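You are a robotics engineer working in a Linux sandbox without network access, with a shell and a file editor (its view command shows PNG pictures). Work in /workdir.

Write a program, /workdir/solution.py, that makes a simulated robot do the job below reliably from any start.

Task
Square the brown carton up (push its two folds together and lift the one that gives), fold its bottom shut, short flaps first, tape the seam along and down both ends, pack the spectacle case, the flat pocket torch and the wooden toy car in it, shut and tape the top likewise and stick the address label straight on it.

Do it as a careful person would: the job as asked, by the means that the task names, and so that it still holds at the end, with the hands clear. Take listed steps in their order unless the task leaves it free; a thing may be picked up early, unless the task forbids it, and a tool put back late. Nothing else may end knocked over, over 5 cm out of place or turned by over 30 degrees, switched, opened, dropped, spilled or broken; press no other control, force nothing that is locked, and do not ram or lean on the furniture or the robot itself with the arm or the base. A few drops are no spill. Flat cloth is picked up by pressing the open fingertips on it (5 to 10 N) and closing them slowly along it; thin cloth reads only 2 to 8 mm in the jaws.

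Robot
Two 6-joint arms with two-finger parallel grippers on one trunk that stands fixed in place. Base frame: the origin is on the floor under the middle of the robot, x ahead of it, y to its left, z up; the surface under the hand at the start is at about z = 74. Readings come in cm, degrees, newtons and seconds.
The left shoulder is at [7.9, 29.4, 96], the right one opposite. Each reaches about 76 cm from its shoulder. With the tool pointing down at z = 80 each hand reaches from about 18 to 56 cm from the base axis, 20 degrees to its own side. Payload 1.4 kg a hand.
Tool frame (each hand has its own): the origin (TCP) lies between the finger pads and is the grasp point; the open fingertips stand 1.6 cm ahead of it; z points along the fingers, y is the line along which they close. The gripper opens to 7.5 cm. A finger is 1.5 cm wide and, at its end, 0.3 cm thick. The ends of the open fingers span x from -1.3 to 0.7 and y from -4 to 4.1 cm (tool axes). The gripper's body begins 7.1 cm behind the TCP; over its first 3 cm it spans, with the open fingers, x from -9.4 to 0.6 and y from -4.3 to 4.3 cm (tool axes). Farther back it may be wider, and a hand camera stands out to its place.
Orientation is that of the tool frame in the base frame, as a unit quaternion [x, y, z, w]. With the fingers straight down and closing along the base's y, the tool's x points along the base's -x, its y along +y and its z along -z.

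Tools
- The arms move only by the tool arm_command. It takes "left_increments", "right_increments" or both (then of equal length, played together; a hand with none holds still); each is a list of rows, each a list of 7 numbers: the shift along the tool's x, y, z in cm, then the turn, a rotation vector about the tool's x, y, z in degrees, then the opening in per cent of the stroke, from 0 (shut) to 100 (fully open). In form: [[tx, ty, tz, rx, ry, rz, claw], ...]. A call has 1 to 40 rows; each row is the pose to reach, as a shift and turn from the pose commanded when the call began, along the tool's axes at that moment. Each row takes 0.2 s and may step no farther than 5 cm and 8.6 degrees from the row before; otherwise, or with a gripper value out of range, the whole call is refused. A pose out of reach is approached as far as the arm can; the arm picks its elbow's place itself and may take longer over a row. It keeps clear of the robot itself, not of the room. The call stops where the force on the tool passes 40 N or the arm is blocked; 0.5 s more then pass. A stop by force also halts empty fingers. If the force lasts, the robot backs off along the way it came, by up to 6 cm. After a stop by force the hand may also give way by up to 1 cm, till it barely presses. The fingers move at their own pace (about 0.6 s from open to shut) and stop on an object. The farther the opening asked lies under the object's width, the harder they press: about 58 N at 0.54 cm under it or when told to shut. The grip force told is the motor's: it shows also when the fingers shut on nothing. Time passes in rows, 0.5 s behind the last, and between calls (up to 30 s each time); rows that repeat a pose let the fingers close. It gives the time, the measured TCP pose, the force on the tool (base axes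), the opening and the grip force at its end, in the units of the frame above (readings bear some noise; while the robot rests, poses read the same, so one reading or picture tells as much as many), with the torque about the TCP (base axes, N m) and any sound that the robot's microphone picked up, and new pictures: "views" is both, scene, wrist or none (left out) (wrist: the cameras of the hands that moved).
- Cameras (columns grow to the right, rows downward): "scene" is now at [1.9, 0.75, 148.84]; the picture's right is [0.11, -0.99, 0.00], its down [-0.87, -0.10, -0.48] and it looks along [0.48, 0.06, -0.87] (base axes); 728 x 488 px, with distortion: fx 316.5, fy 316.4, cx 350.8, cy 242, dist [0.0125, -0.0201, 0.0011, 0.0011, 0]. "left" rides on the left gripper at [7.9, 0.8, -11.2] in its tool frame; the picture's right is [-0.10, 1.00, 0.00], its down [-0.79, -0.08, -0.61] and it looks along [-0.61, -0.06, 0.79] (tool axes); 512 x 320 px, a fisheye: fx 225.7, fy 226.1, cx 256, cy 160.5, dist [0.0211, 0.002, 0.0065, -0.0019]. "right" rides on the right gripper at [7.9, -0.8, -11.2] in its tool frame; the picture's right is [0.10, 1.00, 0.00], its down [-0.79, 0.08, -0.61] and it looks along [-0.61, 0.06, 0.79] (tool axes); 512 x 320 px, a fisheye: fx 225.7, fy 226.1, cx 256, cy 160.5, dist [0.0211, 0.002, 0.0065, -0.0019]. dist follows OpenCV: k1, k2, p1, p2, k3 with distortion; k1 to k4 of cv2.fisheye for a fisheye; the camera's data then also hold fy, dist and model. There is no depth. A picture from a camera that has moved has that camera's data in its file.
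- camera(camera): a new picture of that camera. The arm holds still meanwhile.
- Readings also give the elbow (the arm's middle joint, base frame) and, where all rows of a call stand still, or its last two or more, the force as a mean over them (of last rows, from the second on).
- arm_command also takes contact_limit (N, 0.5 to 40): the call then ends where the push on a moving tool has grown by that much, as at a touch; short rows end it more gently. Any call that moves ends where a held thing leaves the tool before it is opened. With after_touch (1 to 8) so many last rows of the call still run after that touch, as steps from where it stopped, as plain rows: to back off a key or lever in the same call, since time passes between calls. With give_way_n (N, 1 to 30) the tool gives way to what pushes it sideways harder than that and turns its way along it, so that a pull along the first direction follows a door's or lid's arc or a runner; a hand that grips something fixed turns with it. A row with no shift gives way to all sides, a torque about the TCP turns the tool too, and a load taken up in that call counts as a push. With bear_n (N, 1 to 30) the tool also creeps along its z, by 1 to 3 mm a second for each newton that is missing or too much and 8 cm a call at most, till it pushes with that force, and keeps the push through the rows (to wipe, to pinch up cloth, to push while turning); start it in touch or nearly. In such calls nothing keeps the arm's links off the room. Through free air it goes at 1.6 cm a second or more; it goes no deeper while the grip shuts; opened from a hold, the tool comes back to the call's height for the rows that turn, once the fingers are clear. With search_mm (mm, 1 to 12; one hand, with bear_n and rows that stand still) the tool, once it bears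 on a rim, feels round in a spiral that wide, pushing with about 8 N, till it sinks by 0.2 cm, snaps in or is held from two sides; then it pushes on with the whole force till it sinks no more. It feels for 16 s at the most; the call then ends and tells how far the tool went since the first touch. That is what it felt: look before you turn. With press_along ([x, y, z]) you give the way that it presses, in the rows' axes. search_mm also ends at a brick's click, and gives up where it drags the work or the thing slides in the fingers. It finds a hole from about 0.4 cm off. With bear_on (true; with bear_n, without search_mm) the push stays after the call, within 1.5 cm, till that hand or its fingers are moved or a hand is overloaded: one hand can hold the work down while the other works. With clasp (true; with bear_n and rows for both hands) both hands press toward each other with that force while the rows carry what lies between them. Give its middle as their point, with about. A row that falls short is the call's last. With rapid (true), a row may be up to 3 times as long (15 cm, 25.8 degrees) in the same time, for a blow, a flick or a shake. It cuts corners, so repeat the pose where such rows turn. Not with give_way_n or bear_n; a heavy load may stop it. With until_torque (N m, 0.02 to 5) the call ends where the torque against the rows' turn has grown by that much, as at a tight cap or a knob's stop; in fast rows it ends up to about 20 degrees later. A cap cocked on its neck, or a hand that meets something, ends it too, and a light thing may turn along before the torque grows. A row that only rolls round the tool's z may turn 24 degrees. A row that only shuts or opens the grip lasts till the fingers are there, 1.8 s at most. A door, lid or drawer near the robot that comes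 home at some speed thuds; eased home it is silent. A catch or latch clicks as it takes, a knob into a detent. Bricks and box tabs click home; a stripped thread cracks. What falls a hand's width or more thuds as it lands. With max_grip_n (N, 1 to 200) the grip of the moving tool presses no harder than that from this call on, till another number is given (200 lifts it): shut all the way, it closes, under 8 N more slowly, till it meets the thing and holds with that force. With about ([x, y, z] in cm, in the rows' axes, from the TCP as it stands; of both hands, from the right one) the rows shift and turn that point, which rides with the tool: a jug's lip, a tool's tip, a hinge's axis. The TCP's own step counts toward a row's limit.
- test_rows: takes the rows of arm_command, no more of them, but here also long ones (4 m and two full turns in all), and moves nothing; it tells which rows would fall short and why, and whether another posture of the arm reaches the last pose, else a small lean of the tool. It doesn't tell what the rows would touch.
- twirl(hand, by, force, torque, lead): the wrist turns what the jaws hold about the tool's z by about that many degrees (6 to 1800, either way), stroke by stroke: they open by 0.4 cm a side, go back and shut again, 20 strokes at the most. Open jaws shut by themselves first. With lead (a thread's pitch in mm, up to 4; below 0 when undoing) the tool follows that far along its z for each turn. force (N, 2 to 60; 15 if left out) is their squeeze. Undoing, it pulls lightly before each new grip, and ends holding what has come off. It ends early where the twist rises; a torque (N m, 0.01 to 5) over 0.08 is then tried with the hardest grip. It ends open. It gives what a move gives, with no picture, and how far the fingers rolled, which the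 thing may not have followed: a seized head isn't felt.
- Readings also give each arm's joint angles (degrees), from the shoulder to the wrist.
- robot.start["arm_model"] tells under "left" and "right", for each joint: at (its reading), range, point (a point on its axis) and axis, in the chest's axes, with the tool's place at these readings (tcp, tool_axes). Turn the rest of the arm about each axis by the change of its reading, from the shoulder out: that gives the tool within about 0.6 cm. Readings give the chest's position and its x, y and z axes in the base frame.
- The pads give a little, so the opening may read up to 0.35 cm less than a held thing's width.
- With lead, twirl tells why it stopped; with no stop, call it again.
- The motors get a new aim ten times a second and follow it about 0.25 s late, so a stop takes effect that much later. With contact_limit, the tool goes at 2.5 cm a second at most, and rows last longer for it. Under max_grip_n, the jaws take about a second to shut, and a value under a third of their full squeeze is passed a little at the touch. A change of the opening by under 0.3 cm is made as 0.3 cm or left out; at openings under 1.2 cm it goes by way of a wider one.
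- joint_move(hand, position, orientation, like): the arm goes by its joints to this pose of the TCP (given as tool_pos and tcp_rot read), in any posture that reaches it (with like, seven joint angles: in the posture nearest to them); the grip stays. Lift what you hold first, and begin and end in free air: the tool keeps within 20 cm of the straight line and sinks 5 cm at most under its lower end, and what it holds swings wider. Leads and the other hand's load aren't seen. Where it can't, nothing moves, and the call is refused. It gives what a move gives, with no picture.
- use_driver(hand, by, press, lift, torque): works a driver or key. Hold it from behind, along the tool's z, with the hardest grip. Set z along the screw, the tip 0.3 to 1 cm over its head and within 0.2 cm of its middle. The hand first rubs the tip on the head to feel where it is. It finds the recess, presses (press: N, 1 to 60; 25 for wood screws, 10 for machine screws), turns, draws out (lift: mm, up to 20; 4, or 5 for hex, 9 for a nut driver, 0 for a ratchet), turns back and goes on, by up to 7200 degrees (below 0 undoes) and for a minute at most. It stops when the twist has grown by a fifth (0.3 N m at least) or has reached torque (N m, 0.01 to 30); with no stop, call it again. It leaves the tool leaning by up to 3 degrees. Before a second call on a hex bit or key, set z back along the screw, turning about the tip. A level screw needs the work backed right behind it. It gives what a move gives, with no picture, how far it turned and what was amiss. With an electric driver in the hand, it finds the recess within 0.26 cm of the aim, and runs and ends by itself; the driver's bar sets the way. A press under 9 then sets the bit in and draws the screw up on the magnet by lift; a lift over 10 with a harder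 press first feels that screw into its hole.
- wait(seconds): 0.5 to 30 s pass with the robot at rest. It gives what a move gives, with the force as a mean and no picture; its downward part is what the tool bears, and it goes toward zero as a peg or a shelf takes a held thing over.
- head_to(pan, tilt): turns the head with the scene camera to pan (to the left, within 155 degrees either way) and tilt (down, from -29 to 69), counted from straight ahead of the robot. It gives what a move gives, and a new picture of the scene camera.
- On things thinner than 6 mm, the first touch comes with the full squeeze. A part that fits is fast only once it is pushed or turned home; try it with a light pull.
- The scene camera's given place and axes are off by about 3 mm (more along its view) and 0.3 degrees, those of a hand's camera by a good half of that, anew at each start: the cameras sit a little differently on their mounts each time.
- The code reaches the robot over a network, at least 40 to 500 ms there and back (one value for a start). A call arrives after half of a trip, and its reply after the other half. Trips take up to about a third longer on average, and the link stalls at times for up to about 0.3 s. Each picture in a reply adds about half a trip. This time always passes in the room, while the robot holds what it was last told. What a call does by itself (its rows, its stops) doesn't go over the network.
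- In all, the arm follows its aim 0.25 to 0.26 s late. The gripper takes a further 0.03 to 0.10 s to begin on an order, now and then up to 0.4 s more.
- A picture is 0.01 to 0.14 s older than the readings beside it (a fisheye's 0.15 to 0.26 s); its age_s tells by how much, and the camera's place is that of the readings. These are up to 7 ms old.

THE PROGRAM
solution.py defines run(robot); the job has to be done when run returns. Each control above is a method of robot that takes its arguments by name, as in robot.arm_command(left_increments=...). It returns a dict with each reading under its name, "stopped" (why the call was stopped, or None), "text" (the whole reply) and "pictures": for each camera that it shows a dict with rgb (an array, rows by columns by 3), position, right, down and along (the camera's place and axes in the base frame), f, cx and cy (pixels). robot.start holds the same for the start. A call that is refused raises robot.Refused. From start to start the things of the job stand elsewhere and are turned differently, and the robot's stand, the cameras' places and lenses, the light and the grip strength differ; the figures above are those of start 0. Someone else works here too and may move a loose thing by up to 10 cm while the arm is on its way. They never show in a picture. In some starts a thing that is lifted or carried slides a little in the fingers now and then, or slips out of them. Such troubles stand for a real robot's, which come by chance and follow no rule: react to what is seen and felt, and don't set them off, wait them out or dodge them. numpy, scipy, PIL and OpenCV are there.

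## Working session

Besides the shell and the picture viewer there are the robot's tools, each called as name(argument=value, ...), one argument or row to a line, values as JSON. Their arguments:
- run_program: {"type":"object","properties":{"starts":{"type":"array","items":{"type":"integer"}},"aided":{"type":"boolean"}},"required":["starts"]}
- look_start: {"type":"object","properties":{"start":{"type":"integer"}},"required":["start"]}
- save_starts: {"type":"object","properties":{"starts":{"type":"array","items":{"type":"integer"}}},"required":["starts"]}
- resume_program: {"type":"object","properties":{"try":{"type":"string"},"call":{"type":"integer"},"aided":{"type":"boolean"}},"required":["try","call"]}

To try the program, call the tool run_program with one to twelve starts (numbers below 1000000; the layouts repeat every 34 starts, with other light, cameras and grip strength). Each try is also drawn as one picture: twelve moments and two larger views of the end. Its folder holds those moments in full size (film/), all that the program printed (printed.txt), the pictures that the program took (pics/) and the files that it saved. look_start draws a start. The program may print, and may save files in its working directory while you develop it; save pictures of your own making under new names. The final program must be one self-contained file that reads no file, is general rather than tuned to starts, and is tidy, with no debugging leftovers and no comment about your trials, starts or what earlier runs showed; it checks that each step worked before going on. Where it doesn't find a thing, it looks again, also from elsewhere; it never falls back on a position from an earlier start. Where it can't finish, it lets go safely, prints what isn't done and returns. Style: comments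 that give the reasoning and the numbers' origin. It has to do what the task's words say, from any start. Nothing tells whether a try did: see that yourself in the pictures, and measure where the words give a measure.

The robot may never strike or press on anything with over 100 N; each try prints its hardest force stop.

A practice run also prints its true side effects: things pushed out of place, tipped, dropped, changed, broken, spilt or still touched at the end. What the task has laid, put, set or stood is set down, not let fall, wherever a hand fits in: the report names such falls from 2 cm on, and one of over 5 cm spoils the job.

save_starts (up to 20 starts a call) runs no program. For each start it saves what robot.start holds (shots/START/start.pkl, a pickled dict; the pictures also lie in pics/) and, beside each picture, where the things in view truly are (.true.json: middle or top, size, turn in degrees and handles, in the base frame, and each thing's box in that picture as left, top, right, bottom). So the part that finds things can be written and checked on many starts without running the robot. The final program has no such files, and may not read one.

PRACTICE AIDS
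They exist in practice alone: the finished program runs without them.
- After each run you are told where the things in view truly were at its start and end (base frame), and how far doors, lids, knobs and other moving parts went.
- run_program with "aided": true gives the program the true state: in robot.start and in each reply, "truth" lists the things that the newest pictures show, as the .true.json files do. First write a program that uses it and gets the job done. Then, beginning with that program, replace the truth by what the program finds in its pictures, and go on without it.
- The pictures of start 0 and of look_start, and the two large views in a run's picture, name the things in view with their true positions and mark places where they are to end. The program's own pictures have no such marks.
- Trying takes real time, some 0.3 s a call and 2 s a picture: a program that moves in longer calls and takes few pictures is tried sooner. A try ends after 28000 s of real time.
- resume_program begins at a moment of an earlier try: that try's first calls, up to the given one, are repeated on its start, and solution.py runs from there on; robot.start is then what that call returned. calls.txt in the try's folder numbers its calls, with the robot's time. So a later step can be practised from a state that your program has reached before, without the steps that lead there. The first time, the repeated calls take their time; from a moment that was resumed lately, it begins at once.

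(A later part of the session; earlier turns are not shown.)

```bash
cd /workdir; cat src/steps5.py src/steps6.py
```

```text
# ---------------------------------------------------------------- turning over
# Between two finger ends the carton swings as on an axle. This point of the end walls is about level with its centre of
# mass and nearer, so that the carton comes to hang with its far wall down once it is lifted by 5.5 cm.
AXLE, LIFT = vec(0, -4.2, -1.6), 8.0
CLASP = 14  # N; the fingers hold on card with a seventh of their push, and the carton weighs 1 N


def laid_over(carton, shift, turn=90):
    """The carton after such a turn and a shift, seen from its open end."""
    T = turned(carton.T, carton.seam, -turn, apply(carton.T, AXLE)) @ pose(0 * Z, rot(X, 180))
    return Carton(T, carton.shear, carton.lower, carton.upper).moved(shift).resting()


def clasp_plan(job, shift, skip=()):
    """The hands only shift, for the carton slides out between finger ends that turn. They keep out of its swing, and
    touch it with a corner: a finger's end that lies flat on the wall would keep it from swinging."""
    carton = job.carton
    swing = Block(carton.T @ pose(AXLE + 4 * Z), (LENGTH + 2 * CARD, 28, 36))

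    def way(hand, *slope):
        T, out = on_end_wall(carton, hand, AXLE, *slope), OUTWARD[hand] * carton.seam
        held = [T, shifted(T, LIFT * Z), shifted(T, shift + 0.8 * Z)]
        if abs(T[:3, 0] @ out) > 0.36 and all(solve(hand, squeezing(hand, H, -CLASP * out))[1] > 2 for H in held):
            return [shifted(T, 3 * out), *held, shifted(held[-1], 4 * out + 2 * Z)]

    return choose_clasp(job, way, (0, 30, -30, -45, 60, -60, 150, -150, 180),
                        lambda pitch, inward, roll: 3 * max(0, 0.55 - abs(cos(roll)) * cos(inward)),
                        work=[[swing]] * 3 + [laid_over(carton, shift).blocks()] * 2, skip=["carton", *skip])


def choose_lying_place(job, first=True):
    """How far to shift the carton so that it can be stood up again, were the loose things away. Reserves the room."""
    loose, best = ["tape gun", *GOODS], (-99, None, None)
    for along, across in sorted(itertools.product((0, -4, 4, 8), (0, 4, 8, 12)), key=lambda p: math.dist(p, (0, 4))):
        shift = along * job.carton.seam + across * job.carton.across
        cartons = carton_way(job, laid_over(job.carton, shift), loose)
        spheres = np.vstack([filled(c.blocks()) for c in cartons[:-1]])
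        score = min(room(spheres, job.others("carton", *loose) + TRUNK) - 0.5, job.inside_edge([cartons[0].middle]) - 7)
        plans = []
        for plan in (lambda: stand_plan(job, cartons, loose), lambda: clasp_plan(job, shift, loose)):
            if score > best[0]:
                plans.append(plan())
                score = min(score, plans[-1].score)
        if score > best[0]:
            ways = [("left", plans[0].way), *plans[1].way.items()]
            best = (score, shift, np.vstack([spheres, *[b for hand, way in ways for b in job.shapes(hand, way, 0)]]))
        if score > 0.5:
            break
    if best[0] < 0 and differ(job.carton.T, job.carton.but(T=job.bench).resting().T, 2, 5) and first:
        slide_to(job, job.bench, 2, 5)
        return choose_lying_place(job, False)
    if best[1] is None:
        raise Failed("found no place to turn the carton over")
    job.reserve(best[2])
    return best[1]


def tail_share(sight, carton):
    """How much of the tape on the left end shows where it would be."""
    middle = vec(-LENGTH / 2 - CARD, 0, (1 if carton.upper is None else -1) * (HEIGHT / 2 - 1.8))
    return sight.mask("tape")[sight.draw([prism(carton.T @ pose(middle), oblong(0, 4), -1.8, 1.8)]) > 0].mean()


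def see_which(job, *guesses):
    """Tells which way up the carton has come to rest. Its outlines are much alike, so the tape has the last word."""
    job.park(*HANDS)
    for head in HEAD_POSES[:3]:
        sight = job.look(head=head)
        fits = [job.fit_carton(sight, guess, 0, 7.5) for guess in guesses]
        shares = [tail_share(sight, carton) if carton else 0 for carton in fits]
        if TRACE: print("   which", shares)
        if max(shares) > 0.3:
            return job.put_carton(fits[np.argmax(shares)])
    raise Failed("lost sight of the carton")


def lay_over(job):
    """Lifts the carton between the hands till it has swung round, and lays it on its far wall."""
    shift = choose_lying_place(job)
    make_room(job)
    carton = job.carton
    if carry_clasped(job, feasible(clasp_plan(job, shift), "clasp the carton", -2).way, CLASP):
        job.blocks["carton"] += laid_over(carton, shift).hull()
        see_which(job, carton.moved(shift), laid_over(carton, shift), laid_over(carton, shift, 180))
    job.reserve()


def turn_over(job):
    """A quarter turn between the hands, and another one by a flap."""
    for _ in range(6):
        if job.carton.upper is None:
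            lay_over(job)
    if job.carton.upper is None:
        raise Failed("the carton did not swing over")
    if job.carton.axis[2] < 0.5:
        stand_up(job)
        steer(job, "left")
        off_flap(job, "left", 1)
        job.park("left")
        see_again(job)
    slide_to(job, job.bench, 3, 7)


# ---------------------------------------------------------------- packing
def in_carton(carton, along, across, height, tilt=0.0):
    """The hand pointing down into the carton with its camera toward the left end and its finger ends at that height over
    the bottom. It is 20.2 cm long, so it fits no other way. A tilt takes the finger ends toward the far wall."""
    p = carton.middle + along * carton.seam + across * carton.across + (height - HEIGHT / 2) * Z
    return tip_at(p, rot(carton.seam, tilt) @ frame(-Z, x=-carton.seam))


def packing_way(carton, across, height, tilt, ease):
    """The hand goes in with room on the fingers' side. Then it shifts till they touch the flap there, which leaves all
    the spare 1.8 cm to the camera, whatever the errors. Over the carton it leans as far as the arm's reach asks."""
    rim = HEIGHT + FLAP
    return [in_carton(carton, -0.5, 0, rim + 3.5, ease), in_carton(carton, -0.5, 0, rim - 4, ease / 3),
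            in_carton(carton, -0.5, 0, rim - 8.5), in_carton(carton, 2.0, 0, rim - 8.5),
            in_carton(carton, 1.6, across, rim - 9, tilt), in_carton(carton, 1.4, across, height + 1, tilt)]


# Where each thing goes: how far from the middle toward the far wall, on how high a bed, and the hand's tilt. The hand is
# too long to reach the carton's ends, so there are two lanes only and the torch lies on the case. The wrist's motor
# stands out toward the far flap, so that lane is nearer to the middle.
PACKING = {"spectacle case": (-3.6, 0, -5), "wooden toy car": (3.1, 0, 13), "flat pocket torch": (-3.4, 3.4, -2)}


def shows_inside(job, name):
    sight = job.look("right")
    mouth = prism(job.carton.T, oblong(LENGTH - 2, WIDTH - 2), -3, 0)
    return np.count_nonzero(sight.mask(GOODS[name][0]) & (sight.draw([mouth]) > 0)) > 150


def within_reach(job, name, place, spare=1.2):
    """Whether the right hand can take a good there from straight above, as it has to for packing."""
    return any(plan.score > spare for plan in good_grips(job, name, place, "right", upright=True))


@again_if_missed
@again_if_lost
def pack_good(job, name):
    def grip(place):
        if not within_reach(job, name, place, -1):
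            raise Missed("cannot reach the " + name)
        return "right", good_grips(job, name, place, "right", upright=True)[0].way

    for _ in range(3):
        if not within_reach(job, name, job.places[name], 0.2):
            move_good(job, name, partial(within_reach, job, name))
    job.park("left")
    take_good(job, name, grip)
    across, bed, tilt = PACKING[name]
    for _ in range(4):
        plan = feasible(job.choose("right", lambda ease: packing_way(job.carton, across, bed + 1.3, tilt, ease), [range(0, 31, 6)],
                                   cost=lambda ease: 0.04 * ease, enough=2.0, opening=job.width("right"), skip=["carton"]),
                        "reach into the carton")
        job.travel("right", plan.way[0], step=3, turn=6)
        if still_there(job):
            break
    job.settle({"right": plan.way[0]}, turn=True)
    job.move("right", *[job.ahead("right", T) for T in plan.way[1:3]], step=1.5, turn=4)
    job.move("right", *[job.ahead("right", T) for T in plan.way[3:]], step=1.2, turn=4)
    job.feel(["right"], -Z, farthest=2.2)
    job.jaws("right", job.width("right") + (1.0 if name != "wooden toy car" else 1.4), max_grip_n=200)
    job.load["right"] = job.load["right"][:0]
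    job.move("right", plan.way[-2], in_carton(job.carton, 1.2, 0, 11), *plan.way[1::-1], step=1.5, turn=4)
    if not shows_inside(job, name):
        raise Failed("the %s does not show in the carton" % name)


def pack(job):
    """The car may go in at any time, so it goes first if it lies at hand or where the others have to be passed on."""
    case, car, torch = PACKING
    for name in (case, torch, car):
        for blocking in (car, torch):
            if (name not in job.places or within_reach(job, name, job.places[name], 0.2)
                    or moving_plan(job, name, partial(within_reach, job, name)).score > -1):
                break
            if blocking == car and car in job.places:
                pack_good(job, car)
            elif blocking == torch != name:
                move_good(job, torch, lambda place: place[1, 3] > 22)
        if name in job.places:
            pack_good(job, name)


# ---------------------------------------------------------------- the label
LABEL_HELD = vec(-3.7, 0, 0)  # the finger ends stop 0.4 cm short of the feeder
LABEL_ASIDE = 3.6  # from the seam, so that the label lies on one flap as on the leaflet


def label_grip(flip, slant, pitch=0):
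    """The jaws over and under the end of the label that juts out."""
    return tip_at(LABEL_HELD, rot(Y, pitch) @ frame(heading(slant), y=flip * Z))


def label_place(carton):
    return carton.T @ pose([0, LABEL_ASIDE, HEIGHT / 2 + CARD])


def laying(place, flip, slant, pitch):
    """The hand comes down till the label, drooping head first, has slid out flat. The lower finger stays clear of the top."""
    return [shifted(place @ label_grip(flip, slant, pitch), up * Z) for up in (10, 4, 1.0)]


def label_plan(job):
    label, place = job.places["label"], label_place(job.carton)

    def way(flip, slant, taking, pitch):
        T = label @ label_grip(flip, slant, taking)
        return [shifted(T, -4 * label[:3, 0]), shifted(T, 0.2 * Z), shifted(T, 7 * Z + label[:3, 0]), *laying(place, flip, slant, pitch)]

    return job.choose("left", way, [(1, -1), (0, -15, 15, -30, 30), (0, 10, 20, 30), (20, 26, 32)], opening=[4, 4, 0, 0, 0, 0],
                      cost=lambda flip, slant, taking, pitch: 0.03 * (abs(slant) + taking + pitch - 20), enough=2.0,
                      skip=["label", "carton"], work=[job.blocks["label"][:1]] * 3 + [job.carton.blocks()] * 3)


def see_label(job, place):
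    """Where the label lies on the carton, from its white part between the head and the end that may still be held up."""
    sight = job.look()
    white = ~grown(~grown(sight.mask("grey") & (sight.light > 0.1), 2), 2)
    score = np.where(white, 1.0, np.where(sight.mask("card", "tape"), -1.0, 0.0))
    flat = sight.draw([prism(place @ pose(5 * X), oblong(14, 18), 0, 0)]) > 0

    def solids(x, y, yaw):
        return [prism(place @ pose([x, y, 0], rot(Z, yaw)) @ pose(-0.9 * X), oblong(LABEL[0] - 1.8, LABEL[1]), 0, 0)]

    (x, y, yaw), share, against = sight.fit(score * flat, solids, [(0, y, 0) for y in (-2, 0, 2)], (1.5, 1.5, 8))
    if TRACE or KEEP.get("label"): print("   label %.1f %.1f %.1f" % (x, y, yaw), round(share, 2), round(against, 2), true_label(job))
    return place @ pose([x, y, 0], rot(Z, yaw)) if share > 0.25 and against < 0.1 else None


@again_if_missed
def lay_label(job):
    """Peels the label off its feeder and lays it on the carton, where it slides freely till it is pressed."""
    job.search("label")
    label, plan = job.places["label"], feasible(label_plan(job), "reach the label", -2.5)
    job.opening["left"] = 4
    job.travel("left", plan.way[0])
    if job.find("label", job.look()) and differ(job.places["label"], label, 1.2, 6):
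        raise Missed("the label has moved")
    job.settle({"left": plan.way[0]}, turn=True)
    for back in (0, 0.6, 1.2):
        job.move("left", job.ahead("left", shifted(plan.way[1], -back * label[:3, 0])), step=1)
        job.jaws("left", 0)
        # With the feeder's plate between them, the jaws read 0.3 cm.
        if job.width("left") < 0.15:
            break
        job.jaws("left", 4)
    else:
        job.move("left", plan.way[0])
        raise Missed("cannot get hold of the label")
    job.move("left", plan.way[2], step=0.8)
    flip, slant, _, pitch = plan.choice
    job.load["left"] = Block(inv(label_grip(flip, slant)) @ pose([1, 0, -1.5]), (9, LABEL[1], 3)).balls()
    job.travel("left", plan.way[3], step=3, turn=6)
    job.load["left"] = job.load["left"][:0]
    place = aim = label_place(see_again(job))
    for _ in range(3):
        over, near, low = laying(aim, flip, slant, pitch)
        job.move("left", job.ahead("left", near), step=1.5, turn=4)
        job.move("left", job.ahead("left", low), step=0.7)
        seen = see_label(job, place)
        if seen is None:
            job.move("left", over)
            raise Missed("the label does not show on the carton")
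        if not differ(seen, place, 1.2, 2.5):
            break
        job.move("left", job.ahead("left", near), step=1)
        aim = place @ inv(seen) @ aim
    else:
        job.move("left", job.ahead("left", laying(aim, flip, slant, pitch)[2]), step=0.7, turn=3)
    return place


def stick_label(job):
    """The right hand presses the label's head on before the left one lets go, and then rubs all of it down. That would
    drag the carton along, so the left hand holds it by the near flap."""
    place, carton = lay_label(job), job.carton
    strokes = [apply(place, [x, y, 0]) for x, y in ((3.5, 0), (-4.8, 0), (-4.8, 2.5), (4.8, 2.5), (4.8, -2.5), (-4.8, -2.5), (0, 0), (5, 0))]
    corner = apply(carton.T, [-8.5, -4.5, HEIGHT / 2 + CARD])
    pin = feasible(job.choose("left", lambda pitch, swing: come_down(pointing(corner, pitch, bearing(carton.seam) + swing)),
                              [(25, 35, 45), (-15, 0, 15)], cost=lambda pitch, swing: 0.03 * abs(pitch - 35) + 0.02 * abs(swing),
                              opening=0, skip=["carton"], work=[carton.blocks()] * 2, enough=2.0), "hold the carton").way

    def way(*slope):
        return [pointing(p, *slope) for p in [strokes[0] + 5 * Z, *strokes]]

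    mates = [job.body("left")] * 2 + job.shapes("left", pin[1:], 0) * (len(strokes) - 1)
    plan = feasible(job.choose("right", way, [(80, 70, 60, 50), range(-60, 101, 20), (0, 90, -90, 180)], opening=0, skip=["carton"],
                               cost=lambda pitch, azimuth, roll: 0.02 * (80 - pitch), enough=2.5, mates=mates,
                               work=[carton.blocks()] * len(mates)), "press the label on")
    job.opening["right"] = 0
    job.travel("right", plan.way[0])
    job.move("right", job.ahead("right", shifted(plan.way[1], 1.5 * Z)), step=1)
    job.feel(["right"], -Z, 4, 0.25)
    job.jaws("left", 1.2)
    job.move("left", *[shifted(job.aim["left"], -back * place[:3, 0] + up * Z) for back, up in ((4, 0.4), (7, 5))], step=1)
    job.opening["left"] = 0
    job.travel("left", pin[0])
    job.press("left", pin[1], -18 * Z)
    job.move("right", *[shifted(job.aim["right"], p - strokes[0]) for p in strokes[1:]], step=1)
    job.move("right", shifted(job.aim["right"], 6 * Z))
    job.move("left", pin[0], step=1.2)
    job.park(*HANDS)
    place = label_place(see_again(job))
    seen = see_label(job, place)
    if seen is None or differ(seen, place, 3, 5):
        raise Failed("the label is not straight on the carton")
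```

```bash
cd /workdir; cat src/steps3.py
```

```text
# ---------------------------------------------------------------- forming the carton
# Angle of the short walls and the squeeze (N) at it, which falls as the walls get a lever. Past 100 degrees a wall
# would meet the left hand.
SQUEEZE = [(2, 24), (4, 24), (7, 23), (15, 16), (22, 12), (35, 8), (50, 6), (70, 4), (90, 4), (102, 4)]
SPRUNG = 45  # about where the walls spring back to
OUTWARD = {"left": -1, "right": 1}


def on_its_side(flat, shear):
    """The flat carton with its short walls raised, on the long wall that was under."""
    right = flat[:3, 0]
    T = pose(flat[:3, 3] + (cos(shear) - 1) * WIDTH / 2 * right, frame(cross(right, Z), x=right))
    return Carton(T, shear).resting()


def at_fold(hand, flat, slope, angle=2, force=0.0, outside=0.0, height=0.7):
    """The closed finger ends against a fold, pressing toward the other one. The right fold rises with the angle.

    The hand's slope is its tilt away from the carton, its lean toward the robot, a half turn or none, and how much nearer
    to the robot than the fold's middle it is. A leaning hand rolls, so that the lowest corner of its finger ends leads.
    """
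    tilt, lean, roll, nearer = slope
    out = OUTWARD[hand] * flat[:3, 0]
    middle = flat[:3, 3] - nearer * flat[:3, 1] + height * Z
    p = middle + ((LENGTH + WIDTH) / 2 + outside) * out
    push = -force * cos(angle / 2) * out
    if hand == "right":
        p = p + WIDTH * (out * (cos(angle) - cos(2)) + Z * (sin(angle) - sin(2)))
        push = force * unit(middle - (LENGTH + WIDTH) / 2 * out - p)
    else:
        p = p + np.clip(angle - 50, 0, 40) / 80 * Z
        tilt += max(0, angle - 100 + 0.75 * (90 - 2 * tilt)) * 0.4
    R = frame(-Z * cos(tilt) - out * sin(tilt), x=-flat[:3, 1]) @ rot(Z, roll + OUTWARD[hand] * min(lean, 20))
    return loaded(hand, tip_at(p, rot(flat[:3, 0], lean) @ R), (push, p))


def folds_plan(job, stages, skip=()):
    """Slopes with which both hands can follow the carton through stages of its flat place, the angle and the force.

    If they only slide it, the hands may stand more upright, and they may be at the flaps' edges too.
    """
    def way(hand, tilt, lean, roll, nearer):
        slope = tilt, lean, roll, nearer
        if not (lean and roll) and all(solve(hand, at_fold(hand, flat, slope, *stage))[1] > 2 for flat, *stage in stages):
            return (come_down(at_fold(hand, stages[0][0], slope, outside=2.8))
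                    + [at_fold(hand, flat, slope, angle) for flat, angle, _ in stages])

    def cost(tilt, lean, roll, nearer):
        # At a lean of 50 degrees the hand's camera is as low as the finger ends.
        return 0.04 * abs(tilt - tilts[0]) + 0.015 * lean + 0.06 * max(0, lean - 40) + 0.3 * nearer / places[-1]

    tilts, places = ((28, 20, 36), (0, 3)) if stages[-1][1] > 2 else ((15, 25, 35), (0, 5, 10))
    best = Plan(-99.0, None, None)
    for nearer in places:
        if best.score < 0.8:
            plan = job.choose_both(way, [tilts, range(0, 51, 10), (0, 180), [nearer]], opening=0, enough=2.0, cost=cost,
                                   skip=["carton", *skip])
            best = max(best, plan, key=lambda entry: entry.score)
    return best


def feel_table(job, plan):
    """Brings the finger ends down beside the folds and gives the height that they read on the table."""
    flat = job.places["carton"]
    for hand in HANDS:
        job.opening[hand] = 0
        job.travel(hand, shifted(plan.way[hand][0], Z))
    sight = job.look()
    if not job.review(sight) or not job.find("carton", sight) or differ(job.places["carton"], flat, 1.2, 4):
        raise Missed("something has moved")
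    job.put("carton", flat)
    job.glide(**{h: [job.ahead(h, shifted(plan.way[h][1], 1.1 * Z))] for h in HANDS}, step=1)
    return {h: tip[2] - TABLE for h, tip in job.feel(HANDS, -Z).items()}


class Squeeze:
    """Both hands on the folds of the flat carton.

    Pushed at its outer corners the carton is at dead centre, and only a push at the creases between the two layers opens
    it. These lie 0.35 and 0.9 cm over the table. So the hands' height is put right again and again as the wrists bend.
    """

    def __init__(self, job, plan, heights):
        self.job, self.slopes, self.flat, self.angle = job, plan.choice, job.places["carton"], 2
        felt = feel_table(job, plan)
        # A leaning hand that drags on the table digs in, so the hands keep above it till they have met the folds.
        job.glide(**{h: [shifted(job.aim[h], Z)] for h in HANDS})
        self.height = {h: felt[h] + max(above, 0.35) for h, above in zip(HANDS, heights)}
        self.outside, self.lift = dict.fromkeys(HANDS, 2.2), dict.fromkeys(HANDS, 0.3)
        self.level(0)
        # The command for a push lies higher than the fold, so the hands must touch before they push.
        for outside in np.arange(1.9, -2.5, -0.45):
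            self.outside = dict.fromkeys(HANDS, outside)
            self.level(0, 0.8)
            if self.slack() < -1.1:
                self.outside = {h: outside + self.behind(h) for h in HANDS}
                self.height = {h: felt[h] + above for h, above in zip(HANDS, heights)}
                return
        raise Stopped("the fingers do not meet the folds")

    def unloaded(self, hand):
        return apply(at_fold(hand, self.flat, self.slopes[hand], self.angle, 0, self.outside[hand], self.height[hand]), TIP)

    def behind(self, hand):
        return OUTWARD[hand] * self.flat[:3, 0] @ (self.job.tip(hand) - self.unloaded(hand))

    def slack(self):
        """How much nearer to each other the finger ends are than they should be."""
        return -sum(map(self.behind, HANDS))

    def follow(self, stages, **options):
        # Each newton bends the hand down by 0.013 cm more than it reads.
        self.job.glide(**{h: [at_fold(h, self.flat, self.slopes[h], angle, force, self.outside[h],
                                      self.height[h] + self.lift[h] + 0.013 * force) for angle, force in stages]
                          for h in HANDS}, **options)
        self.angle = stages[-1][0]

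    def level(self, force, share=1.0):
        self.follow([(self.angle, force)], step=0.7)
        for h in HANDS:
            self.lift[h] += np.clip(share * (self.unloaded(h)[2] + 0.013 * force - self.job.tip(h)[2]), -0.4, 0.4)

    def hold(self, force):
        self.level(force)
        if self.slack() > 1 + force / 12:
            raise Stopped("a finger has slid over its fold")

    def carry(self, goal, force, up):
        """Takes the carton to another place, so far above the table."""
        self.height = {h: z + up for h, z in self.height.items()}
        for self.flat in [self.flat] * (up > 0) + slide_way(self.flat, goal):
            self.job.put("carton", self.flat)
            self.hold(force)
        self.height = {h: z - up for h, z in self.height.items()}


def leave_folds(job, flat):
    job.glide(**{h: [shifted(job.aim[h], out * OUTWARD[h] * flat[:3, 0] + up * (Z - 0.3 * X)) for out, up in ((3, 1.5), (3, 7))]
                 for h in HANDS})


def slide_way(flat, goal, count=0):
    return [blend(flat, goal, t) for t in np.linspace(0, 1, count or 1 + steps(flat, goal, 2.5, 5))]


def sliding(flat, goal):
    return [(place, 2, 5) for place in slide_way(flat, goal, 4)]


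def opening(flat, goal):
    return ([(flat, *SQUEEZE[0])] + [(place, *SQUEEZE[3]) for place in slide_way(flat, goal, 3)]
            + [(goal, *stage) for stage in SQUEEZE[6::3]] + [(goal, 80, 4), (goal, SPRUNG, 0)])


def slide_carton(job, goal):
    """Slides the flat carton between the finger ends, which just clear the table."""
    plan = feasible(folds_plan(job, sliding(job.places["carton"], goal)), "slide the carton", -2.5)
    squeeze = Squeeze(job, plan, (0.35, 0.6))
    squeeze.carry(goal, 3.5, 0)
    squeeze.level(0)


def open_carton(job, goal, height, harder):
    """Squeezes the two folds together and lifts the right one on its arc. Once the folds have opened a little they are
    grooves that hold the finger ends, and the carton can be carried by them to where it is wanted next."""
    flat = job.places["carton"]
    squeeze = Squeeze(job, feasible(folds_plan(job, opening(flat, goal)), "reach the carton's folds", -2.5), (0.15, height))
    stages = [(angle, min(31, force * harder)) for angle, force in SQUEEZE]
    for share in (0.3, 0.55, 0.8, 1):
        squeeze.hold(share * stages[0][1])
    squeeze.follow(stages[:4], step=1)
    if differ(flat, goal, 1, 3):
        squeeze.carry(goal, stages[3][1], 1.0)
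    squeeze.follow(stages[3:7], step=1)
    # At 50 degrees, a carton that has come up flat keeps the hands 3.7 cm farther apart.
    if squeeze.slack() < -1.5:
        return squeeze.follow([(35, 6), (20, 6), (7, 6), (2, 5), (2, 0)], step=1)
    squeeze.follow(SQUEEZE[7:], step=1)
    job.call("wait", seconds=8)
    squeeze.follow([(90, 3), (70, 2), (55, 1), (SPRUNG, 0)], step=1.5)


def choose_places(job):
    """Where to leave the opened carton for standing it up, and whether to slide it there before opening it.

    The nearer it has to lie to the robot, the more it must be turned to the left hand, which takes it by a flap.
    The loose things are taken to be away, and the room that all this takes is reserved.
    """
    flat, fixed = job.places["carton"], job.others("carton", *LOOSE)
    places = [lying(x, y, yaw) for x, y, yaw in itertools.product(range(35, 51, 3), range(-34, -5, 4), range(-130, -69, 10))
              if yaw < -100 + 4 * (x - 39)]
    places = [T for T in places if room(filled(KINDS["carton"].blocks(T)), fixed) > 1.5]
    best_for_the_hand = lying(48, -20, -85), lying(41, -30, -120)
    places.sort(key=lambda T: min((0.6 * vec(*gap(T, flat)) + gap(T, good)) @ vec(1, 0.3) for good in best_for_the_hand))
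    best = (-99, None)
    for goal in [flat] + places:
        cartons = carton_way(job, on_its_side(goal, SPRUNG), LOOSE)
        stand = stand_plan(job, cartons, LOOSE)
        for slide in (False, True)[:1 + (goal is not flat)]:
            score, ways = stand.score + 0.5, [("left", stand.way)]
            for stages in [opening(goal, goal), sliding(flat, goal)] if slide else [opening(flat, goal)]:
                if score > best[0]:
                    plan = folds_plan(job, stages, LOOSE)
                    score, ways = min(score, plan.score + 1 - 0.6 * slide), ways + list((plan.way or {}).items())
            if score > best[0]:
                best = (score, goal, slide, cartons, ways)
            if best[0] > 0.8:
                break
        if best[0] > 0.8:
            break
    if best[1] is None:
        raise Failed("found no place to open the carton")
    _, goal, slide, cartons, ways = best
    swept = [KINDS["carton"].blocks(T) for T in slide_way(flat, goal)] + [carton.blocks() for carton in cartons]
    job.reserve(np.vstack([*map(filled, swept), *(b for hand, way in ways for b in job.shapes(hand, way, 0))]))
    return goal, slide


def square_up(job):
    """From try to try, the right hand meets its fold at another height and the squeeze gets harder."""
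    tries = [(1.1, 1.1), (1.2, 1.2), (0.95, 1.3), (1.3, 1.3), (1.05, 1.3), (0.8, 1.3), (1.15, 1.3)]
    planned_for = None
    for _ in range(16):
        if planned_for is None or differ(job.places["carton"], planned_for, 1, 3):
            planned_for, (goal, slide) = job.places["carton"], choose_places(job)
        if make_room(job):
            continue
        try:
            if slide:
                slide_carton(job, goal)
            elif tries:
                open_carton(job, goal, *tries.pop(0))
            else:
                break
        except Missed:
            job.search("carton", *LOOSE)
            continue
        except Stopped:
            pass
        flat = job.places["carton"]
        leave_folds(job, flat)
        if job.see_carton(on_its_side(flat, 25), shear=23) and job.carton.shear > 18:
            return job.reserve()
        job.put("carton", flat)
        job.search("carton")
    raise Failed("the carton did not open")


def see_again(job, shear=0):
    if not job.see_carton(job.carton, shear):
        raise Failed("lost sight of the carton")
    return job.carton


def still_there(job, shear=0):
    before = job.carton
    return not differ(see_again(job, shear).T, before.T, 1.5, 5)


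def again_if_missed(step):
    """Repeats a step if the carton turns out to be elsewhere before the hand has done anything to it."""
    def repeated(job, *args):
        for _ in range(4):
            try:
                return step(job, *args)
            except Missed:
                pass
        return step(job, *args)
    return repeated


def arrive(job, hand, opening, T, shear=0):
    job.opening[hand] = opening
    job.travel(hand, T)
    if not still_there(job, shear):
        raise Missed("the carton does not stay in place")


def grasp_flap(job, hand, opening, way, shear=0):
    arrive(job, hand, opening, way[0], shear)
    job.move(hand, *[job.ahead(hand, T) for T in way[1:]], step=1.5)
    job.jaws(hand, 0)
    if not CARD / 3 < job.width(hand) < 1:
        job.missed.append(way[-1])
        job.jaws(hand, opening)
        job.move(hand, *way[-2::-1])
        see_again(job, shear)
        raise Missed("cannot get hold of a flap")
    job.missed.clear()


def pinch(along, slant, flip, reach=5.8):
    """The hand on a flap, in the flap's frame. With a slant of 90 it comes along the crease."""
    return pose([along, 0, reach], frame(vec(sin(slant), 0, -cos(slant)), y=flip * Y))


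def at_bench(job, carton, shear):
    """The carton on the bench. However it is sheared, its far wall is in the same place."""
    carton = carton.but(T=job.bench, shear=shear)
    return carton.moved((job.bench[:3, 1] - carton.across) * WIDTH / 2).resting()


def carton_way(job, start, skip=()):
    """Poses of the carton from lying to standing on the bench, on the way that keeps farthest from other things."""
    goal = at_bench(job, start, start.shear)
    yaw = wrap(bearing(goal.seam) - bearing(start.seam))
    upright = pose(start.middle, goal.moved(yaw=-yaw).T[:3, :3])

    def way(lift, late_shift, late_turn):
        found = []
        for t in np.linspace(0, 1, 9):
            carton = start.but(T=blend(start.T, upright, min(1, 1.15 * t)))
            carton = carton.moved((goal.middle - start.middle) * t ** late_shift, yaw * t ** late_turn)
            found.append(carton.resting(lift * min(1, 5 * t, 4 * (1 - t))))
        return found

    best = (-99, None)
    for choice in itertools.product((3, 5.5), (0.6, 1, 2), (0.6, 1, 2)):
        cartons = way(*choice)
        free = room(np.vstack([filled(c.blocks()) for c in cartons[1:-1]]), job.others("carton", *skip) + TRUNK)
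        best = max(best, (free, cartons), key=lambda entry: entry[0])
        if free > 1.5:
            break
    return best[1]


def stand_plan(job, cartons, skip=()):
    """The flap bends outward as far as the hand must point down to take it, and keeps a third of that bend. For packing,
    that is room for the wrist.

    The lower finger keeps a centimetre more from the short flap beside it: rising under that, it would shear the tube flat.
    """
    start = cartons[0]

    def way(bend, along, slant, reach):
        grip = pinch(along, slant, -1, reach)
        held = [c.hinge(1, -bend * max(0.35, 1 - i / 3)) @ grip for i, c in enumerate(cartons)]
        level = pose((start.hinge(1, 0) @ grip)[:3, 3], held[0][:3, :3])
        return [shifted(level, (10.8 - reach) * start.axis), level, held[0]] + held

    beside = [Block(start.hinge(2) @ pose(FLAP / 2 * Z), (WIDTH, CARD + 2, FLAP + 2))]
    work = [start.blocks() + beside] * 2 + [start.blocks(held=1) + beside] * 2 + [c.blocks(held=1) for c in cartons[1:]]
    return job.choose("left", way, [range(5, 36, 10), range(1, 8), range(-75, -29, 5), (6.2, 7)], work=work,
                      opening=[OPEN, OPEN, 4] + [1] * len(cartons), skip=["carton", *skip], enough=2.0,
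                      cost=lambda bend, along, slant, reach: 0.02 * (bend if start.lower else 25 - min(bend, 25))
                      + 0.08 * max(0, bend - 25) + 0.03 * along + reach - 6.2)


@again_if_missed
def stand_up(job):
    """Takes the lying carton by its upper long flap and stands it on the bench. The left hand keeps hold."""
    cartons = carton_way(job, job.carton)
    plan = feasible(stand_plan(job, cartons), "stand the carton up", -3)
    grasp_flap(job, "left", OPEN, plan.way[:3], 6 * (job.carton.lower is not None))
    job.move("left", *plan.way[4:], step=1.5, turn=4, hold=1)
    # If the pinch is nearer to the flap's edge than meant, the hand now bears on the carton.
    job.move("left", shifted(job.aim["left"], max(0, (job.at("left") - job.aim["left"])[2, 3]) * Z))
    job.put_carton(cartons[-1].folded(1, -0.35 * plan.choice[0]))


def off_flap(job, hand, k):
    """Opens a pinch and leaves over the flap's edge."""
    job.jaws(hand, 3.5)
    job.move(hand, shifted(job.aim[hand], 5.5 * job.carton.hinge(k)[:3, 2]))


SPREAD = -38  # a long flap that is bent out so far springs back to about -17 degrees


@again_if_missed
def take_near_flap(job, cartons=(), mates=None):
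    """The right hand takes the near long flap from above, with a grip that it can keep through these poses of the
    carton. It keeps to the right half, since the left hand will work at the other end."""
    cartons = [job.carton] * 2 + [job.carton.folded(3, SPREAD), *cartons]

    def way(*choice):
        held = [c.hinge(3) @ pinch(*choice) for c in cartons]
        return [shifted(held[0], 5 * Z)] + held[1:]

    plan = feasible(job.choose("right", way, [(4, 6, 8), range(-75, 46, 15), (1, -1)], skip=["carton"], enough=2.0,
                               opening=[OPEN] * 2 + [2] * (len(cartons) - 2), work=[c.blocks() for c in cartons],
                               mates=mates and mates[:1] * 3 + mates,
                               cost=lambda along, slant, flip: 0.1 * (8 - along) + 0.01 * abs(slant + 15)), "take the near flap")
    grasp_flap(job, "right", OPEN, plan.way[:2])
    return pinch(*plan.choice)


def steer(job, hand):
    """Slides the held carton back to the bench: each pinch turns it by the few degrees that the hand is off."""
    seen = see_again(job)
    goal = at_bench(job, seen, seen.shear)
    job.move(hand, goal.T @ inv(seen.T) @ job.aim[hand], step=1, turn=3)
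    job.put_carton(goal)


def on_end_wall(carton, hand, point, pitch, inward, roll):
    """The closed finger ends at that point of an end wall. With inward at 90 degrees they would be square to it."""
    out = OUTWARD[hand] * X
    R = frame(cos(inward) * (cos(pitch) * Y - sin(pitch) * Z) - sin(inward) * out, x=-out) @ rot(Z, roll)
    return carton.T @ tip_at(point + out * (LENGTH / 2 + 0.9), R)


def squeezing(hand, T, push):
    return loaded(hand, T, (push, apply(T, TIP)))


def choose_clasp(job, way, rolls, cost, **rating):
    return job.choose_both(way, [range(0, 91, 15), (25, 30, 35, 45, 55, 65, 75), rolls], cost=cost, opening=0, enough=2.0, **rating)


def carry_clasped(job, ways, force):
    """Takes the carton between the finger ends along ways that begin and end clear of it. Tells whether it was still there.

    A stiff hand's push changes by all its size within the error of its place, so the squeeze is put right by its reading.
    """
    def inward(hand, i):
        return unit(apply(ways[other(hand)][i], TIP) - apply(ways[hand][i], TIP))

    def command(hand, i, push, nearer):
        return shifted(squeezing(hand, ways[hand][i], push * inward(hand, i)), nearer * inward(hand, i))

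    def squeeze(*stages, hold=0):
        job.glide(**{h: [command(h, *stage) for stage in stages] for h in HANDS}, step=0.7, hold=hold)
        return -np.mean([job.force(h) @ inward(h, 1) for h in HANDS])

    for hand in HANDS:
        job.opening[hand] = 0
        job.travel(hand, ways[hand][0])
    if not still_there(job):
        return False
    give = np.mean([inward(h, 1) @ (apply(command(h, 1, force, 0), TIP) - apply(ways[h][1], TIP)) for h in HANDS]) / force
    free, nearer, last = squeeze((1, 0, -1.3), hold=2), 0.0, len(ways["left"]) - 2
    for _ in range(5):
        lacking = force + free - squeeze((1, force, nearer), hold=2)
        if TRACE: print("   clasp %.1f lacking %.1f nearer %.1f give %.2f" % (free, lacking, nearer, give))
        if lacking < force / 4:
            break
        nearer += np.clip(give * lacking, 0.25, 0.7)
    squeeze(*[(i, force, nearer) for i in range(2, last + 1)], (last, 0, 0))
    job.glide(**{hand: ways[hand][-1:] for hand in HANDS}, step=1.2)
    return True


def slide_to(job, place, shift, turn):
    """Slides the standing carton between two finger ends, unless it is within so many centimetres and degrees of the place.

    The carton lines up with where the finger ends truly are, so a further try aims off by as much as the last one missed.
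    """
    goal = aim = job.carton.but(T=place).resting()
    for _ in range(4):
        carton = job.carton
        if not differ(carton.T, goal.T, shift, turn):
            return

        def way(hand, *slope):
            T, there = [on_end_wall(c, hand, 0 * Z, *slope) for c in (carton, aim)]
            there = tip_at(apply(there, TIP), T[:3, :3])
            return [shifted(T, 3 * OUTWARD[hand] * carton.seam), T, there, shifted(there, 3 * OUTWARD[hand] * aim.seam + 2 * Z)]

        plan = choose_clasp(job, way, (0, 90, -90, 180), lambda pitch, inward, roll: 0.01 * (75 - inward),
                            work=[carton.blocks()] * 2 + [aim.blocks()] * 2, skip=["carton"])
        if plan.score < -1.5:
            return
        if carry_clasped(job, plan.way, 9):
            job.put_carton(goal)
            aim = aim.moved(yaw=np.clip(wrap(bearing(goal.seam) - bearing(see_again(job).seam)), -8, 8))


def set_square(job):
    """Shears the tube to square by its two long flaps: as far past it as it goes first, since the creases keep only two
    thirds of a bend."""
    job.carton = job.carton.but(shear=job.carton.shear + 10)
    carton, flaps = see_again(job, 20), {"left": 1, "right": 3}
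    if differ(carton.T, at_bench(job, carton, carton.shear).T, 2, 6):
        steer(job, "left")
        carton = see_again(job, 10)

    def stages(*shears):
        return [at_bench(job, carton, shear).moved(0.6 * Z - 5 * max(0, -cos(shear)) * job.bench[:3, 0]) for shear in shears]

    def follow(cartons, **options):
        job.glide(**{h: [c.hinge(k) @ grips[h] for c in cartons] for h, k in flaps.items()}, step=1, **options)

    grips, check = {"left": inv(carton.hinge(1)) @ job.aim["left"]}, [carton] + stages(carton.shear, 90, 133)
    grips["right"] = take_near_flap(job, check, job.shapes("left", [c.hinge(1) @ grips["left"] for c in check]))
    follow(stages(*np.linspace(carton.shear, 133, 9)))
    job.call("wait", seconds=10)
    square = at_bench(job, carton, 90).folded(1, 0)
    follow(stages(*range(120, 89, -10)) + [square], hold=2)
    job.put_carton(square)
    for hand, k in flaps.items():
        off_flap(job, hand, k)
    job.park("left")
    see_again(job, 10)
```

```bash
cd /workdir; ls runs | tail -12; cat runs/079_start2/printed.txt | grep -v '^ *$' | cut -c1-220 | sed -n 1,140p
```

```text
078_start7
078_start8
079_start0
079_start11
079_start13
079_start14
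079_start2
079_start20
079_start3
079_start6
079_start7
079_start8
== survey #3 t7 cpu1
== moved flat pocket torch #18 t60 cpu60
== moved tape gun #30 t81 cpu61
== slide_carton #60 t116 cpu61
   seen [ 46.9 -33.2  74.8] -110 -3 moved [-0.3  0.1] err [-0.2 -0.1  0.9] 1 true shear [2.0] tilt 0
  !! margin 98 right -1.7 [-40.  45. -34.  90.  26. -22.] leave_folds
#98 t181 l [ 51.3 -12.2  82.5] e [-0.  -0.2 -0.3] 0 F [ 2. -2.  0.] w 0.0  right hand out of reach, approached as far as the arm can: row 5 (row 5: joint 4 at its end (1 is at the shoulder); short by 0.8 cm and 0.0 
#98 t181 r [ 39.1 -49.5  93.1] e [ 0.3  0.1 -1. ] 1 F [ 0.  1. -1.] w 0.0  right hand out of reach, approached as far as the arm can: row 5 (row 5: joint 4 at its end (1 is at the shoulder); short by 0.8 cm and 0.0 
   seen [ 48.6 -30.8  80.1] -111 46 moved [1.2 1.6] err [ 0.3 -0.  -0. ] 0 true shear [46.1] tilt 0
== square_up #99 t181 cpu64
   seen [ 48.6 -30.8  80.1] -111 46 moved [ 0. -0.] err [ 0.3 -0.  -0. ] 0 true shear [46.1] tilt 0
== stand_up #106 t201 cpu65
   seen [ 46.4 -19.   87. ] -60 57 moved [ 1.6 -1.8] err [ 0.5  0.  -0.2] 0 true shear [56.9] tilt 90
   seen [ 46.5 -19.   87. ] -61 57 moved [0. 0.] err [ 0.5  0.1 -0.2] -1 true shear [56.9] tilt 90
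   seen [ 45.7 -22.6  87. ] -57 89 moved [-0.3  0.4] err [ 0.4 -0.1 -0. ] -1 true shear [88.9] tilt 90
== set_square #120 t240 cpu67
== slide_to #120 t240 cpu67
   seen [ 45.6 -22.7  87. ] -57 89 moved [-0.1 -0. ] err [ 0.3 -0.1 -0. ] -1 true shear [88.9] tilt 90
== bend_short_flap #129 t266 cpu67
   seen [ 45.3 -22.8  87. ] -57 89 moved [-0.4 -0.1] err [ 0.4 -0.3 -0. ] 0 true shear [88.8] tilt 90
   seen [ 45.3 -22.8  87. ] -57 89 moved [ 0. -0.] err [ 0.4 -0.3 -0. ] 0 true shear [88.8] tilt 90
== iron_short_flap #135 t287 cpu68
   seen [ 45.2 -23.   87. ] -58 90 moved [-0.1 -0.3] err [ 0.5 -0.4 -0. ] -1 true shear [87.6] tilt 90
   seen [ 45.3 -23.   87. ] -57 90 moved [ 0. -0.] err [ 0.6 -0.4 -0. ] 0 true shear [87.6] tilt 90
== bend_short_flap #145 t313 cpu69
   seen [ 45.5 -23.3  87. ] -56 88 moved [ 0.3 -0.3] err [ 0.3 -0.1 -0. ] 0 true shear [87.6] tilt 90
   seen [ 45.6 -23.4  87. ] -56 88 moved [ 0.1 -0. ] err [ 0.4 -0.1 -0. ] 0 true shear [87.6] tilt 90
== iron_short_flap #151 t334 cpu70
   seen [ 44.8 -22.3  87. ] -55 90 moved [-0.7  1. ] err [ 0.7 -0.8 -0. ] 1 true shear [87.6] tilt 90
   seen [ 44.7 -22.3  87. ] -55 90 moved [-0.1  0.1] err [ 0.5 -0.6 -0. ] 1 true shear [87.6] tilt 90
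   seen [ 45. -22.  87.] -55 90 moved [0.4 0.2] err [ 0.5 -0.5 -0. ] 1 true shear [87.6] tilt 90
   seen [ 45.5 -23.5  87. ] -57 90 moved [-0.5 -0.5] err [ 0.4 -0.5 -0. ] 1 true shear [88.4] tilt 90
== spread_near_flap #166 t363 cpu72
   seen [ 46.3 -23.   87. ] -59 90 moved [0.8 0.5] err [ 0.4 -0.2 -0. ] 0 true shear [89.0] tilt 90
== hold_short_flaps #170 t374 cpu72
   seen [ 45.9 -24.2  87. ] -61 90 moved [-0.1 -1.2] err [ 1.1 -0.4 -0.7] -1 true shear [87.6] tilt 90
   seen [ 44.5 -23.7  87. ] -61 90 moved [-1.3  0.4] err [ 0.4 -0.1 -0. ] -1 true shear [87.6] tilt 90
== finish_long_flap #192 t415 cpu73
== slide_to #192 t415 cpu73
   seen [ 44.4 -23.7  87. ] -61 90 moved [-0.1  0. ] err [ 0.3 -0.1 -0. ] -1 true shear [87.6] tilt 90
   seen [ 45.4 -23.8  87. ] -63 90 moved [ 1.  -0.1] err [ 0.5 -0.5 -0.2] 0 true shear [87.6] tilt 89
   seen [ 48.2 -22.1  87. ] -54 90 moved [2.2 0.9] err [ 0.1 -1.1 -1.8] 1 true shear [88.7] tilt 97
   seen [ 49.7 -20.4  87. ] -55 90 moved [1.5 1.7] err [ 0.4 -0.1 -0. ] 0 true shear [88.6] tilt 90
== finish_long_flap #220 t462 cpu76
== shut_end #221 t469 cpu77
   seen [ 49.8 -20.5  87. ] -55 90 moved [ 0.1 -0.1] err [ 0.5 -0.2 -0. ] 0 true shear [88.6] tilt 90
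   clasp 1.0 lacking 0.8 nearer 0.0 give 0.18
   seen [ 43.3 -19.7  87. ] -49 90 moved [ 0.8 -0.2] err [ 0.5 -0.3 -0. ] 0 true shear [88.6] tilt 90
== slide_to #229 t489 cpu78
   seen [ 43.2 -19.5  87. ] -50 90 moved [-0.1  0.1] err [ 0.4 -0.1 -0. ] -1 true shear [88.6] tilt 90
   seen [ 43.1 -19.2  87. ] -50 90 moved [-0.2  0.4] err [ 0.2  0.3 -0. ] -1 true shear [88.6] tilt 90
   dark 37 76 jut 0 187
   seen [ 43.2 -19.5  87. ] -50 90 moved [ 0.1 -0.3] err [ 0.3 -0.1 -0. ] -1 true shear [88.7] tilt 90
   seen [ 42.9 -19.7  87. ] -48 90 moved [-0.3 -0.2] err [ 0.4 -0.1 -0. ] 0 true shear [88.7] tilt 90
   seen [ 41.  -20.6  87. ] -52 90 moved [-2.2 -1.1] err [ 1.6 -0.8 -1.2] -1 true shear [89.0] tilt 90
   dark 76 431 jut 81 186
   seen [ 37.2 -18.7  87. ] -31 90 moved [-3.7  1.9] err [ 0.  -0.1 -4. ] 2 true shear [87.6] tilt 95
   seen [ 36.6 -15.9  87. ] -45 90 moved [-0.7  2.8] err [ 0.4 -0.  -0. ] -1 true shear [88.2] tilt 90
   seen [ 36.7 -15.3  87. ] -47 90 moved [0.1 0.6] err [ 0.5 -0.1 -0. ] 0 true shear [88.2] tilt 90
   seen [ 36.5 -15.   87. ] -47 90 moved [-0.1  0.9] err [ 0.2  0.1 -0. ] 0 true shear [88.2] tilt 90
   dark 0 23 jut 0 168
== press_long_flaps #264 t540 cpu82
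   centre -0.1 0.81 0.1 0.09
   wall 271 4.5 0 True
   centre -1.1 0.55 -0.1 0.02
   centre 0.9 0.94 0.6 0.20
#305 t610 r [ 17.5   7.1 106.1] e [ 0.7  0.7 -1.1] 6 F [ 0. -1. -3.] w 2.19  right hand out of reach, approached as far as the arm can: row 5 (row 5: the arm would meet the robot's body; short by 0.7 cm and 2.0 degree
#306 t611 r [ 17.5   7.1 106.1] e [-1.4  4.  -1.2] 11 F [-0. -0. -3.] w 2.19  right hand out of reach, approached as far as the arm can: row 1 (row 1: the arm would meet the robot's body; short by 0.5 cm and 2.0 degree
#307 t612 r [ 17.5   7.1 106.1] e [ 0.8  2.4 -1.7] 14 F [ 0. -0. -4.] w 2.19  right hand out of reach, approached as far as the arm can: row 1 (row 1: the arm would meet the robot's body; short by 0.5 cm and 2.0 degree
#308 t612 r [ 17.5   7.1 106.1] e [1.1 2.5 2.1] 14 F [-0. -1. -4.] w 2.19  right hand out of reach, approached as far as the arm can: row 1 (row 1: the arm would meet the robot's body; short by 0.6 cm and 2.0 degree
   end 308 0 []
#309 t613 r [ 17.5   7.1 106.1] e [ 2.   1.4 -1.4] 7 F [ 0. -2. -4.] w 2.19  right hand out of reach, approached as far as the arm can: row 1 (row 1: the arm would meet the robot's body; short by 0.9 cm and 2.0 degree
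#310 t614 r [ 17.5   7.1 106.1] e [ 2.   3.7 -1.8] 15 F [ 1. -0. -4.] w 2.19  right hand out of reach, approached as far as the arm can: row 1 (row 1: the arm would meet the robot's body; short by 0.6 cm and 2.0 degree
#311 t615 r [ 17.5   7.1 106.1] e [2.9 4.2 1.8] 14 F [-0. -1. -3.] w 2.19  right hand out of reach, approached as far as the arm can: row 1 (row 1: the arm would meet the robot's body; short by 0.5 cm and 1.0 degree
   end 311 -0.9 []
#312 t615 r [ 17.5   7.1 106.1] e [ 3.8  3.1 -1.5] 7 F [ 0. -0. -3.] w 2.19  right hand out of reach, approached as far as the arm can: row 1 (row 1: the arm would meet the robot's body; short by 0.9 cm and 1.0 degree
#313 t616 r [ 17.5   7.1 106.1] e [ 2.7  4.3 -1.9] 15 F [ 0. -1. -4.] w 2.19  right hand out of reach, approached as far as the arm can: row 1 (row 1: the arm would meet the robot's body; short by 0.5 cm and 2.0 degree
#314 t617 r [ 17.5   7.1 106.1] e [2.5 3.9 1.9] 14 F [ 1. -2. -3.] w 2.19  right hand out of reach, approached as far as the arm can: row 1 (row 1: the arm would meet the robot's body; short by 0.6 cm and 2.0 degree
   end 314 0.9 []
#315 t618 r [ 17.4   7.  106. ] e [0.8 5.1 0.4] 6 F [-0.  1. -4.] w 2.19  right hand out of reach, approached as far as the arm can: row 1 (row 1: the arm would meet the robot's body; short by 0.5 cm and 1.0 degree
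   heard 318 snap
== draw_tape #319 t627 cpu83
   seen [ 36.5 -15.5  87. ] -46 90 moved [ 0.  -0.5] err [ 0.5 -0.4 -0. ] 1 true shear [] tilt 90
   seen [ 36.4 -15.5  87. ] -46 90 moved [-0. -0.] err [ 0.5 -0.4 -0. ] 1 true shear [88.2] tilt 90
   clasp 1.7 lacking 3.5 nearer 0.0 give 0.22
   clasp 1.7 lacking -1.2 nearer 0.7 give 0.22
   seen [ 42.5 -19.3  87. ] -47 90 moved [0.  0.2] err [ 0.3 -0.2 -0. ] 1 true shear [88.2] tilt 90
== slide_to #341 t680 cpu85
   seen [ 42.9 -19.7  87. ] -47 90 moved [ 0.4 -0.4] err [ 0.4 -0.1 -0. ] 0 true shear [88.2] tilt 90
== press_long_flaps #353 t700 cpu86
   centre 0.2 0.67 -2.2 0.00
   wall 360 4.5 0 True
   centre -0.7 0.63 -2.3 0.00
   centre 0.2 0.85 -2.5 0.01
   end 392 0 []
   end 395 -0.9 []
   end 398 0.9 []
   heard 400 snap
== draw_tape #401 t787 cpu87
   seen [ 42.7 -19.8  87. ] -46 90 moved [ 0.2 -0.5] err [ 0.3 -0.3 -0. ] 1 true shear [] tilt 90
== slide_to #412 t815 cpu87
   seen [ 42.9 -19.7  87. ] -47 90 moved [0.2 0.1] err [ 0.4 -0.1 -0. ] 0 true shear [88.2] tilt 90
== press_long_flaps #423 t837 cpu88
   centre -0.2 0.69 -2.0 0.00
   wall 430 4.5 0 True
   centre -0.4 0.69 -1.9 0.00
   centre 0.2 0.77 -2.9 0.00
   end 461 0 []
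   end 464 -0.9 ['rip']
   heard 466 snap
== draw_tape #467 t918 cpu89
   seen [ 42.9 -19.8  87. ] -46 90 moved [0.1 0. ] err [ 0.3 -0.3 -0. ] 0 true shear [] tilt 90
== slide_to #478 t946 cpu90
   seen [ 43.  -19.7  87. ] -47 90 moved [0.1 0.1] err [ 0.4 -0.1 -0. ] -1 true shear [88.2] tilt 90
== press_long_flaps #489 t968 cpu91
   centre 0.3 0.70 -2.3 0.00
   wall 496 4.5 0 True
   centre -0.7 0.61 -2.2 0.01
   centre 0.3 0.77 -2.7 0.00
   end 528 0 []
   end 531 -0.9 []
   end 534 0.9 []
   heard 536 snap
== draw_tape #537 t1058 cpu92
   seen [ 42.9 -19.9  87. ] -45 90 moved [ 0.  -0.1] err [ 0.5 -0.4 -0. ] 1 true shear [] tilt 90
FAILED Failed('the tape does not cover the seam') ['tape_seam:2316']
```

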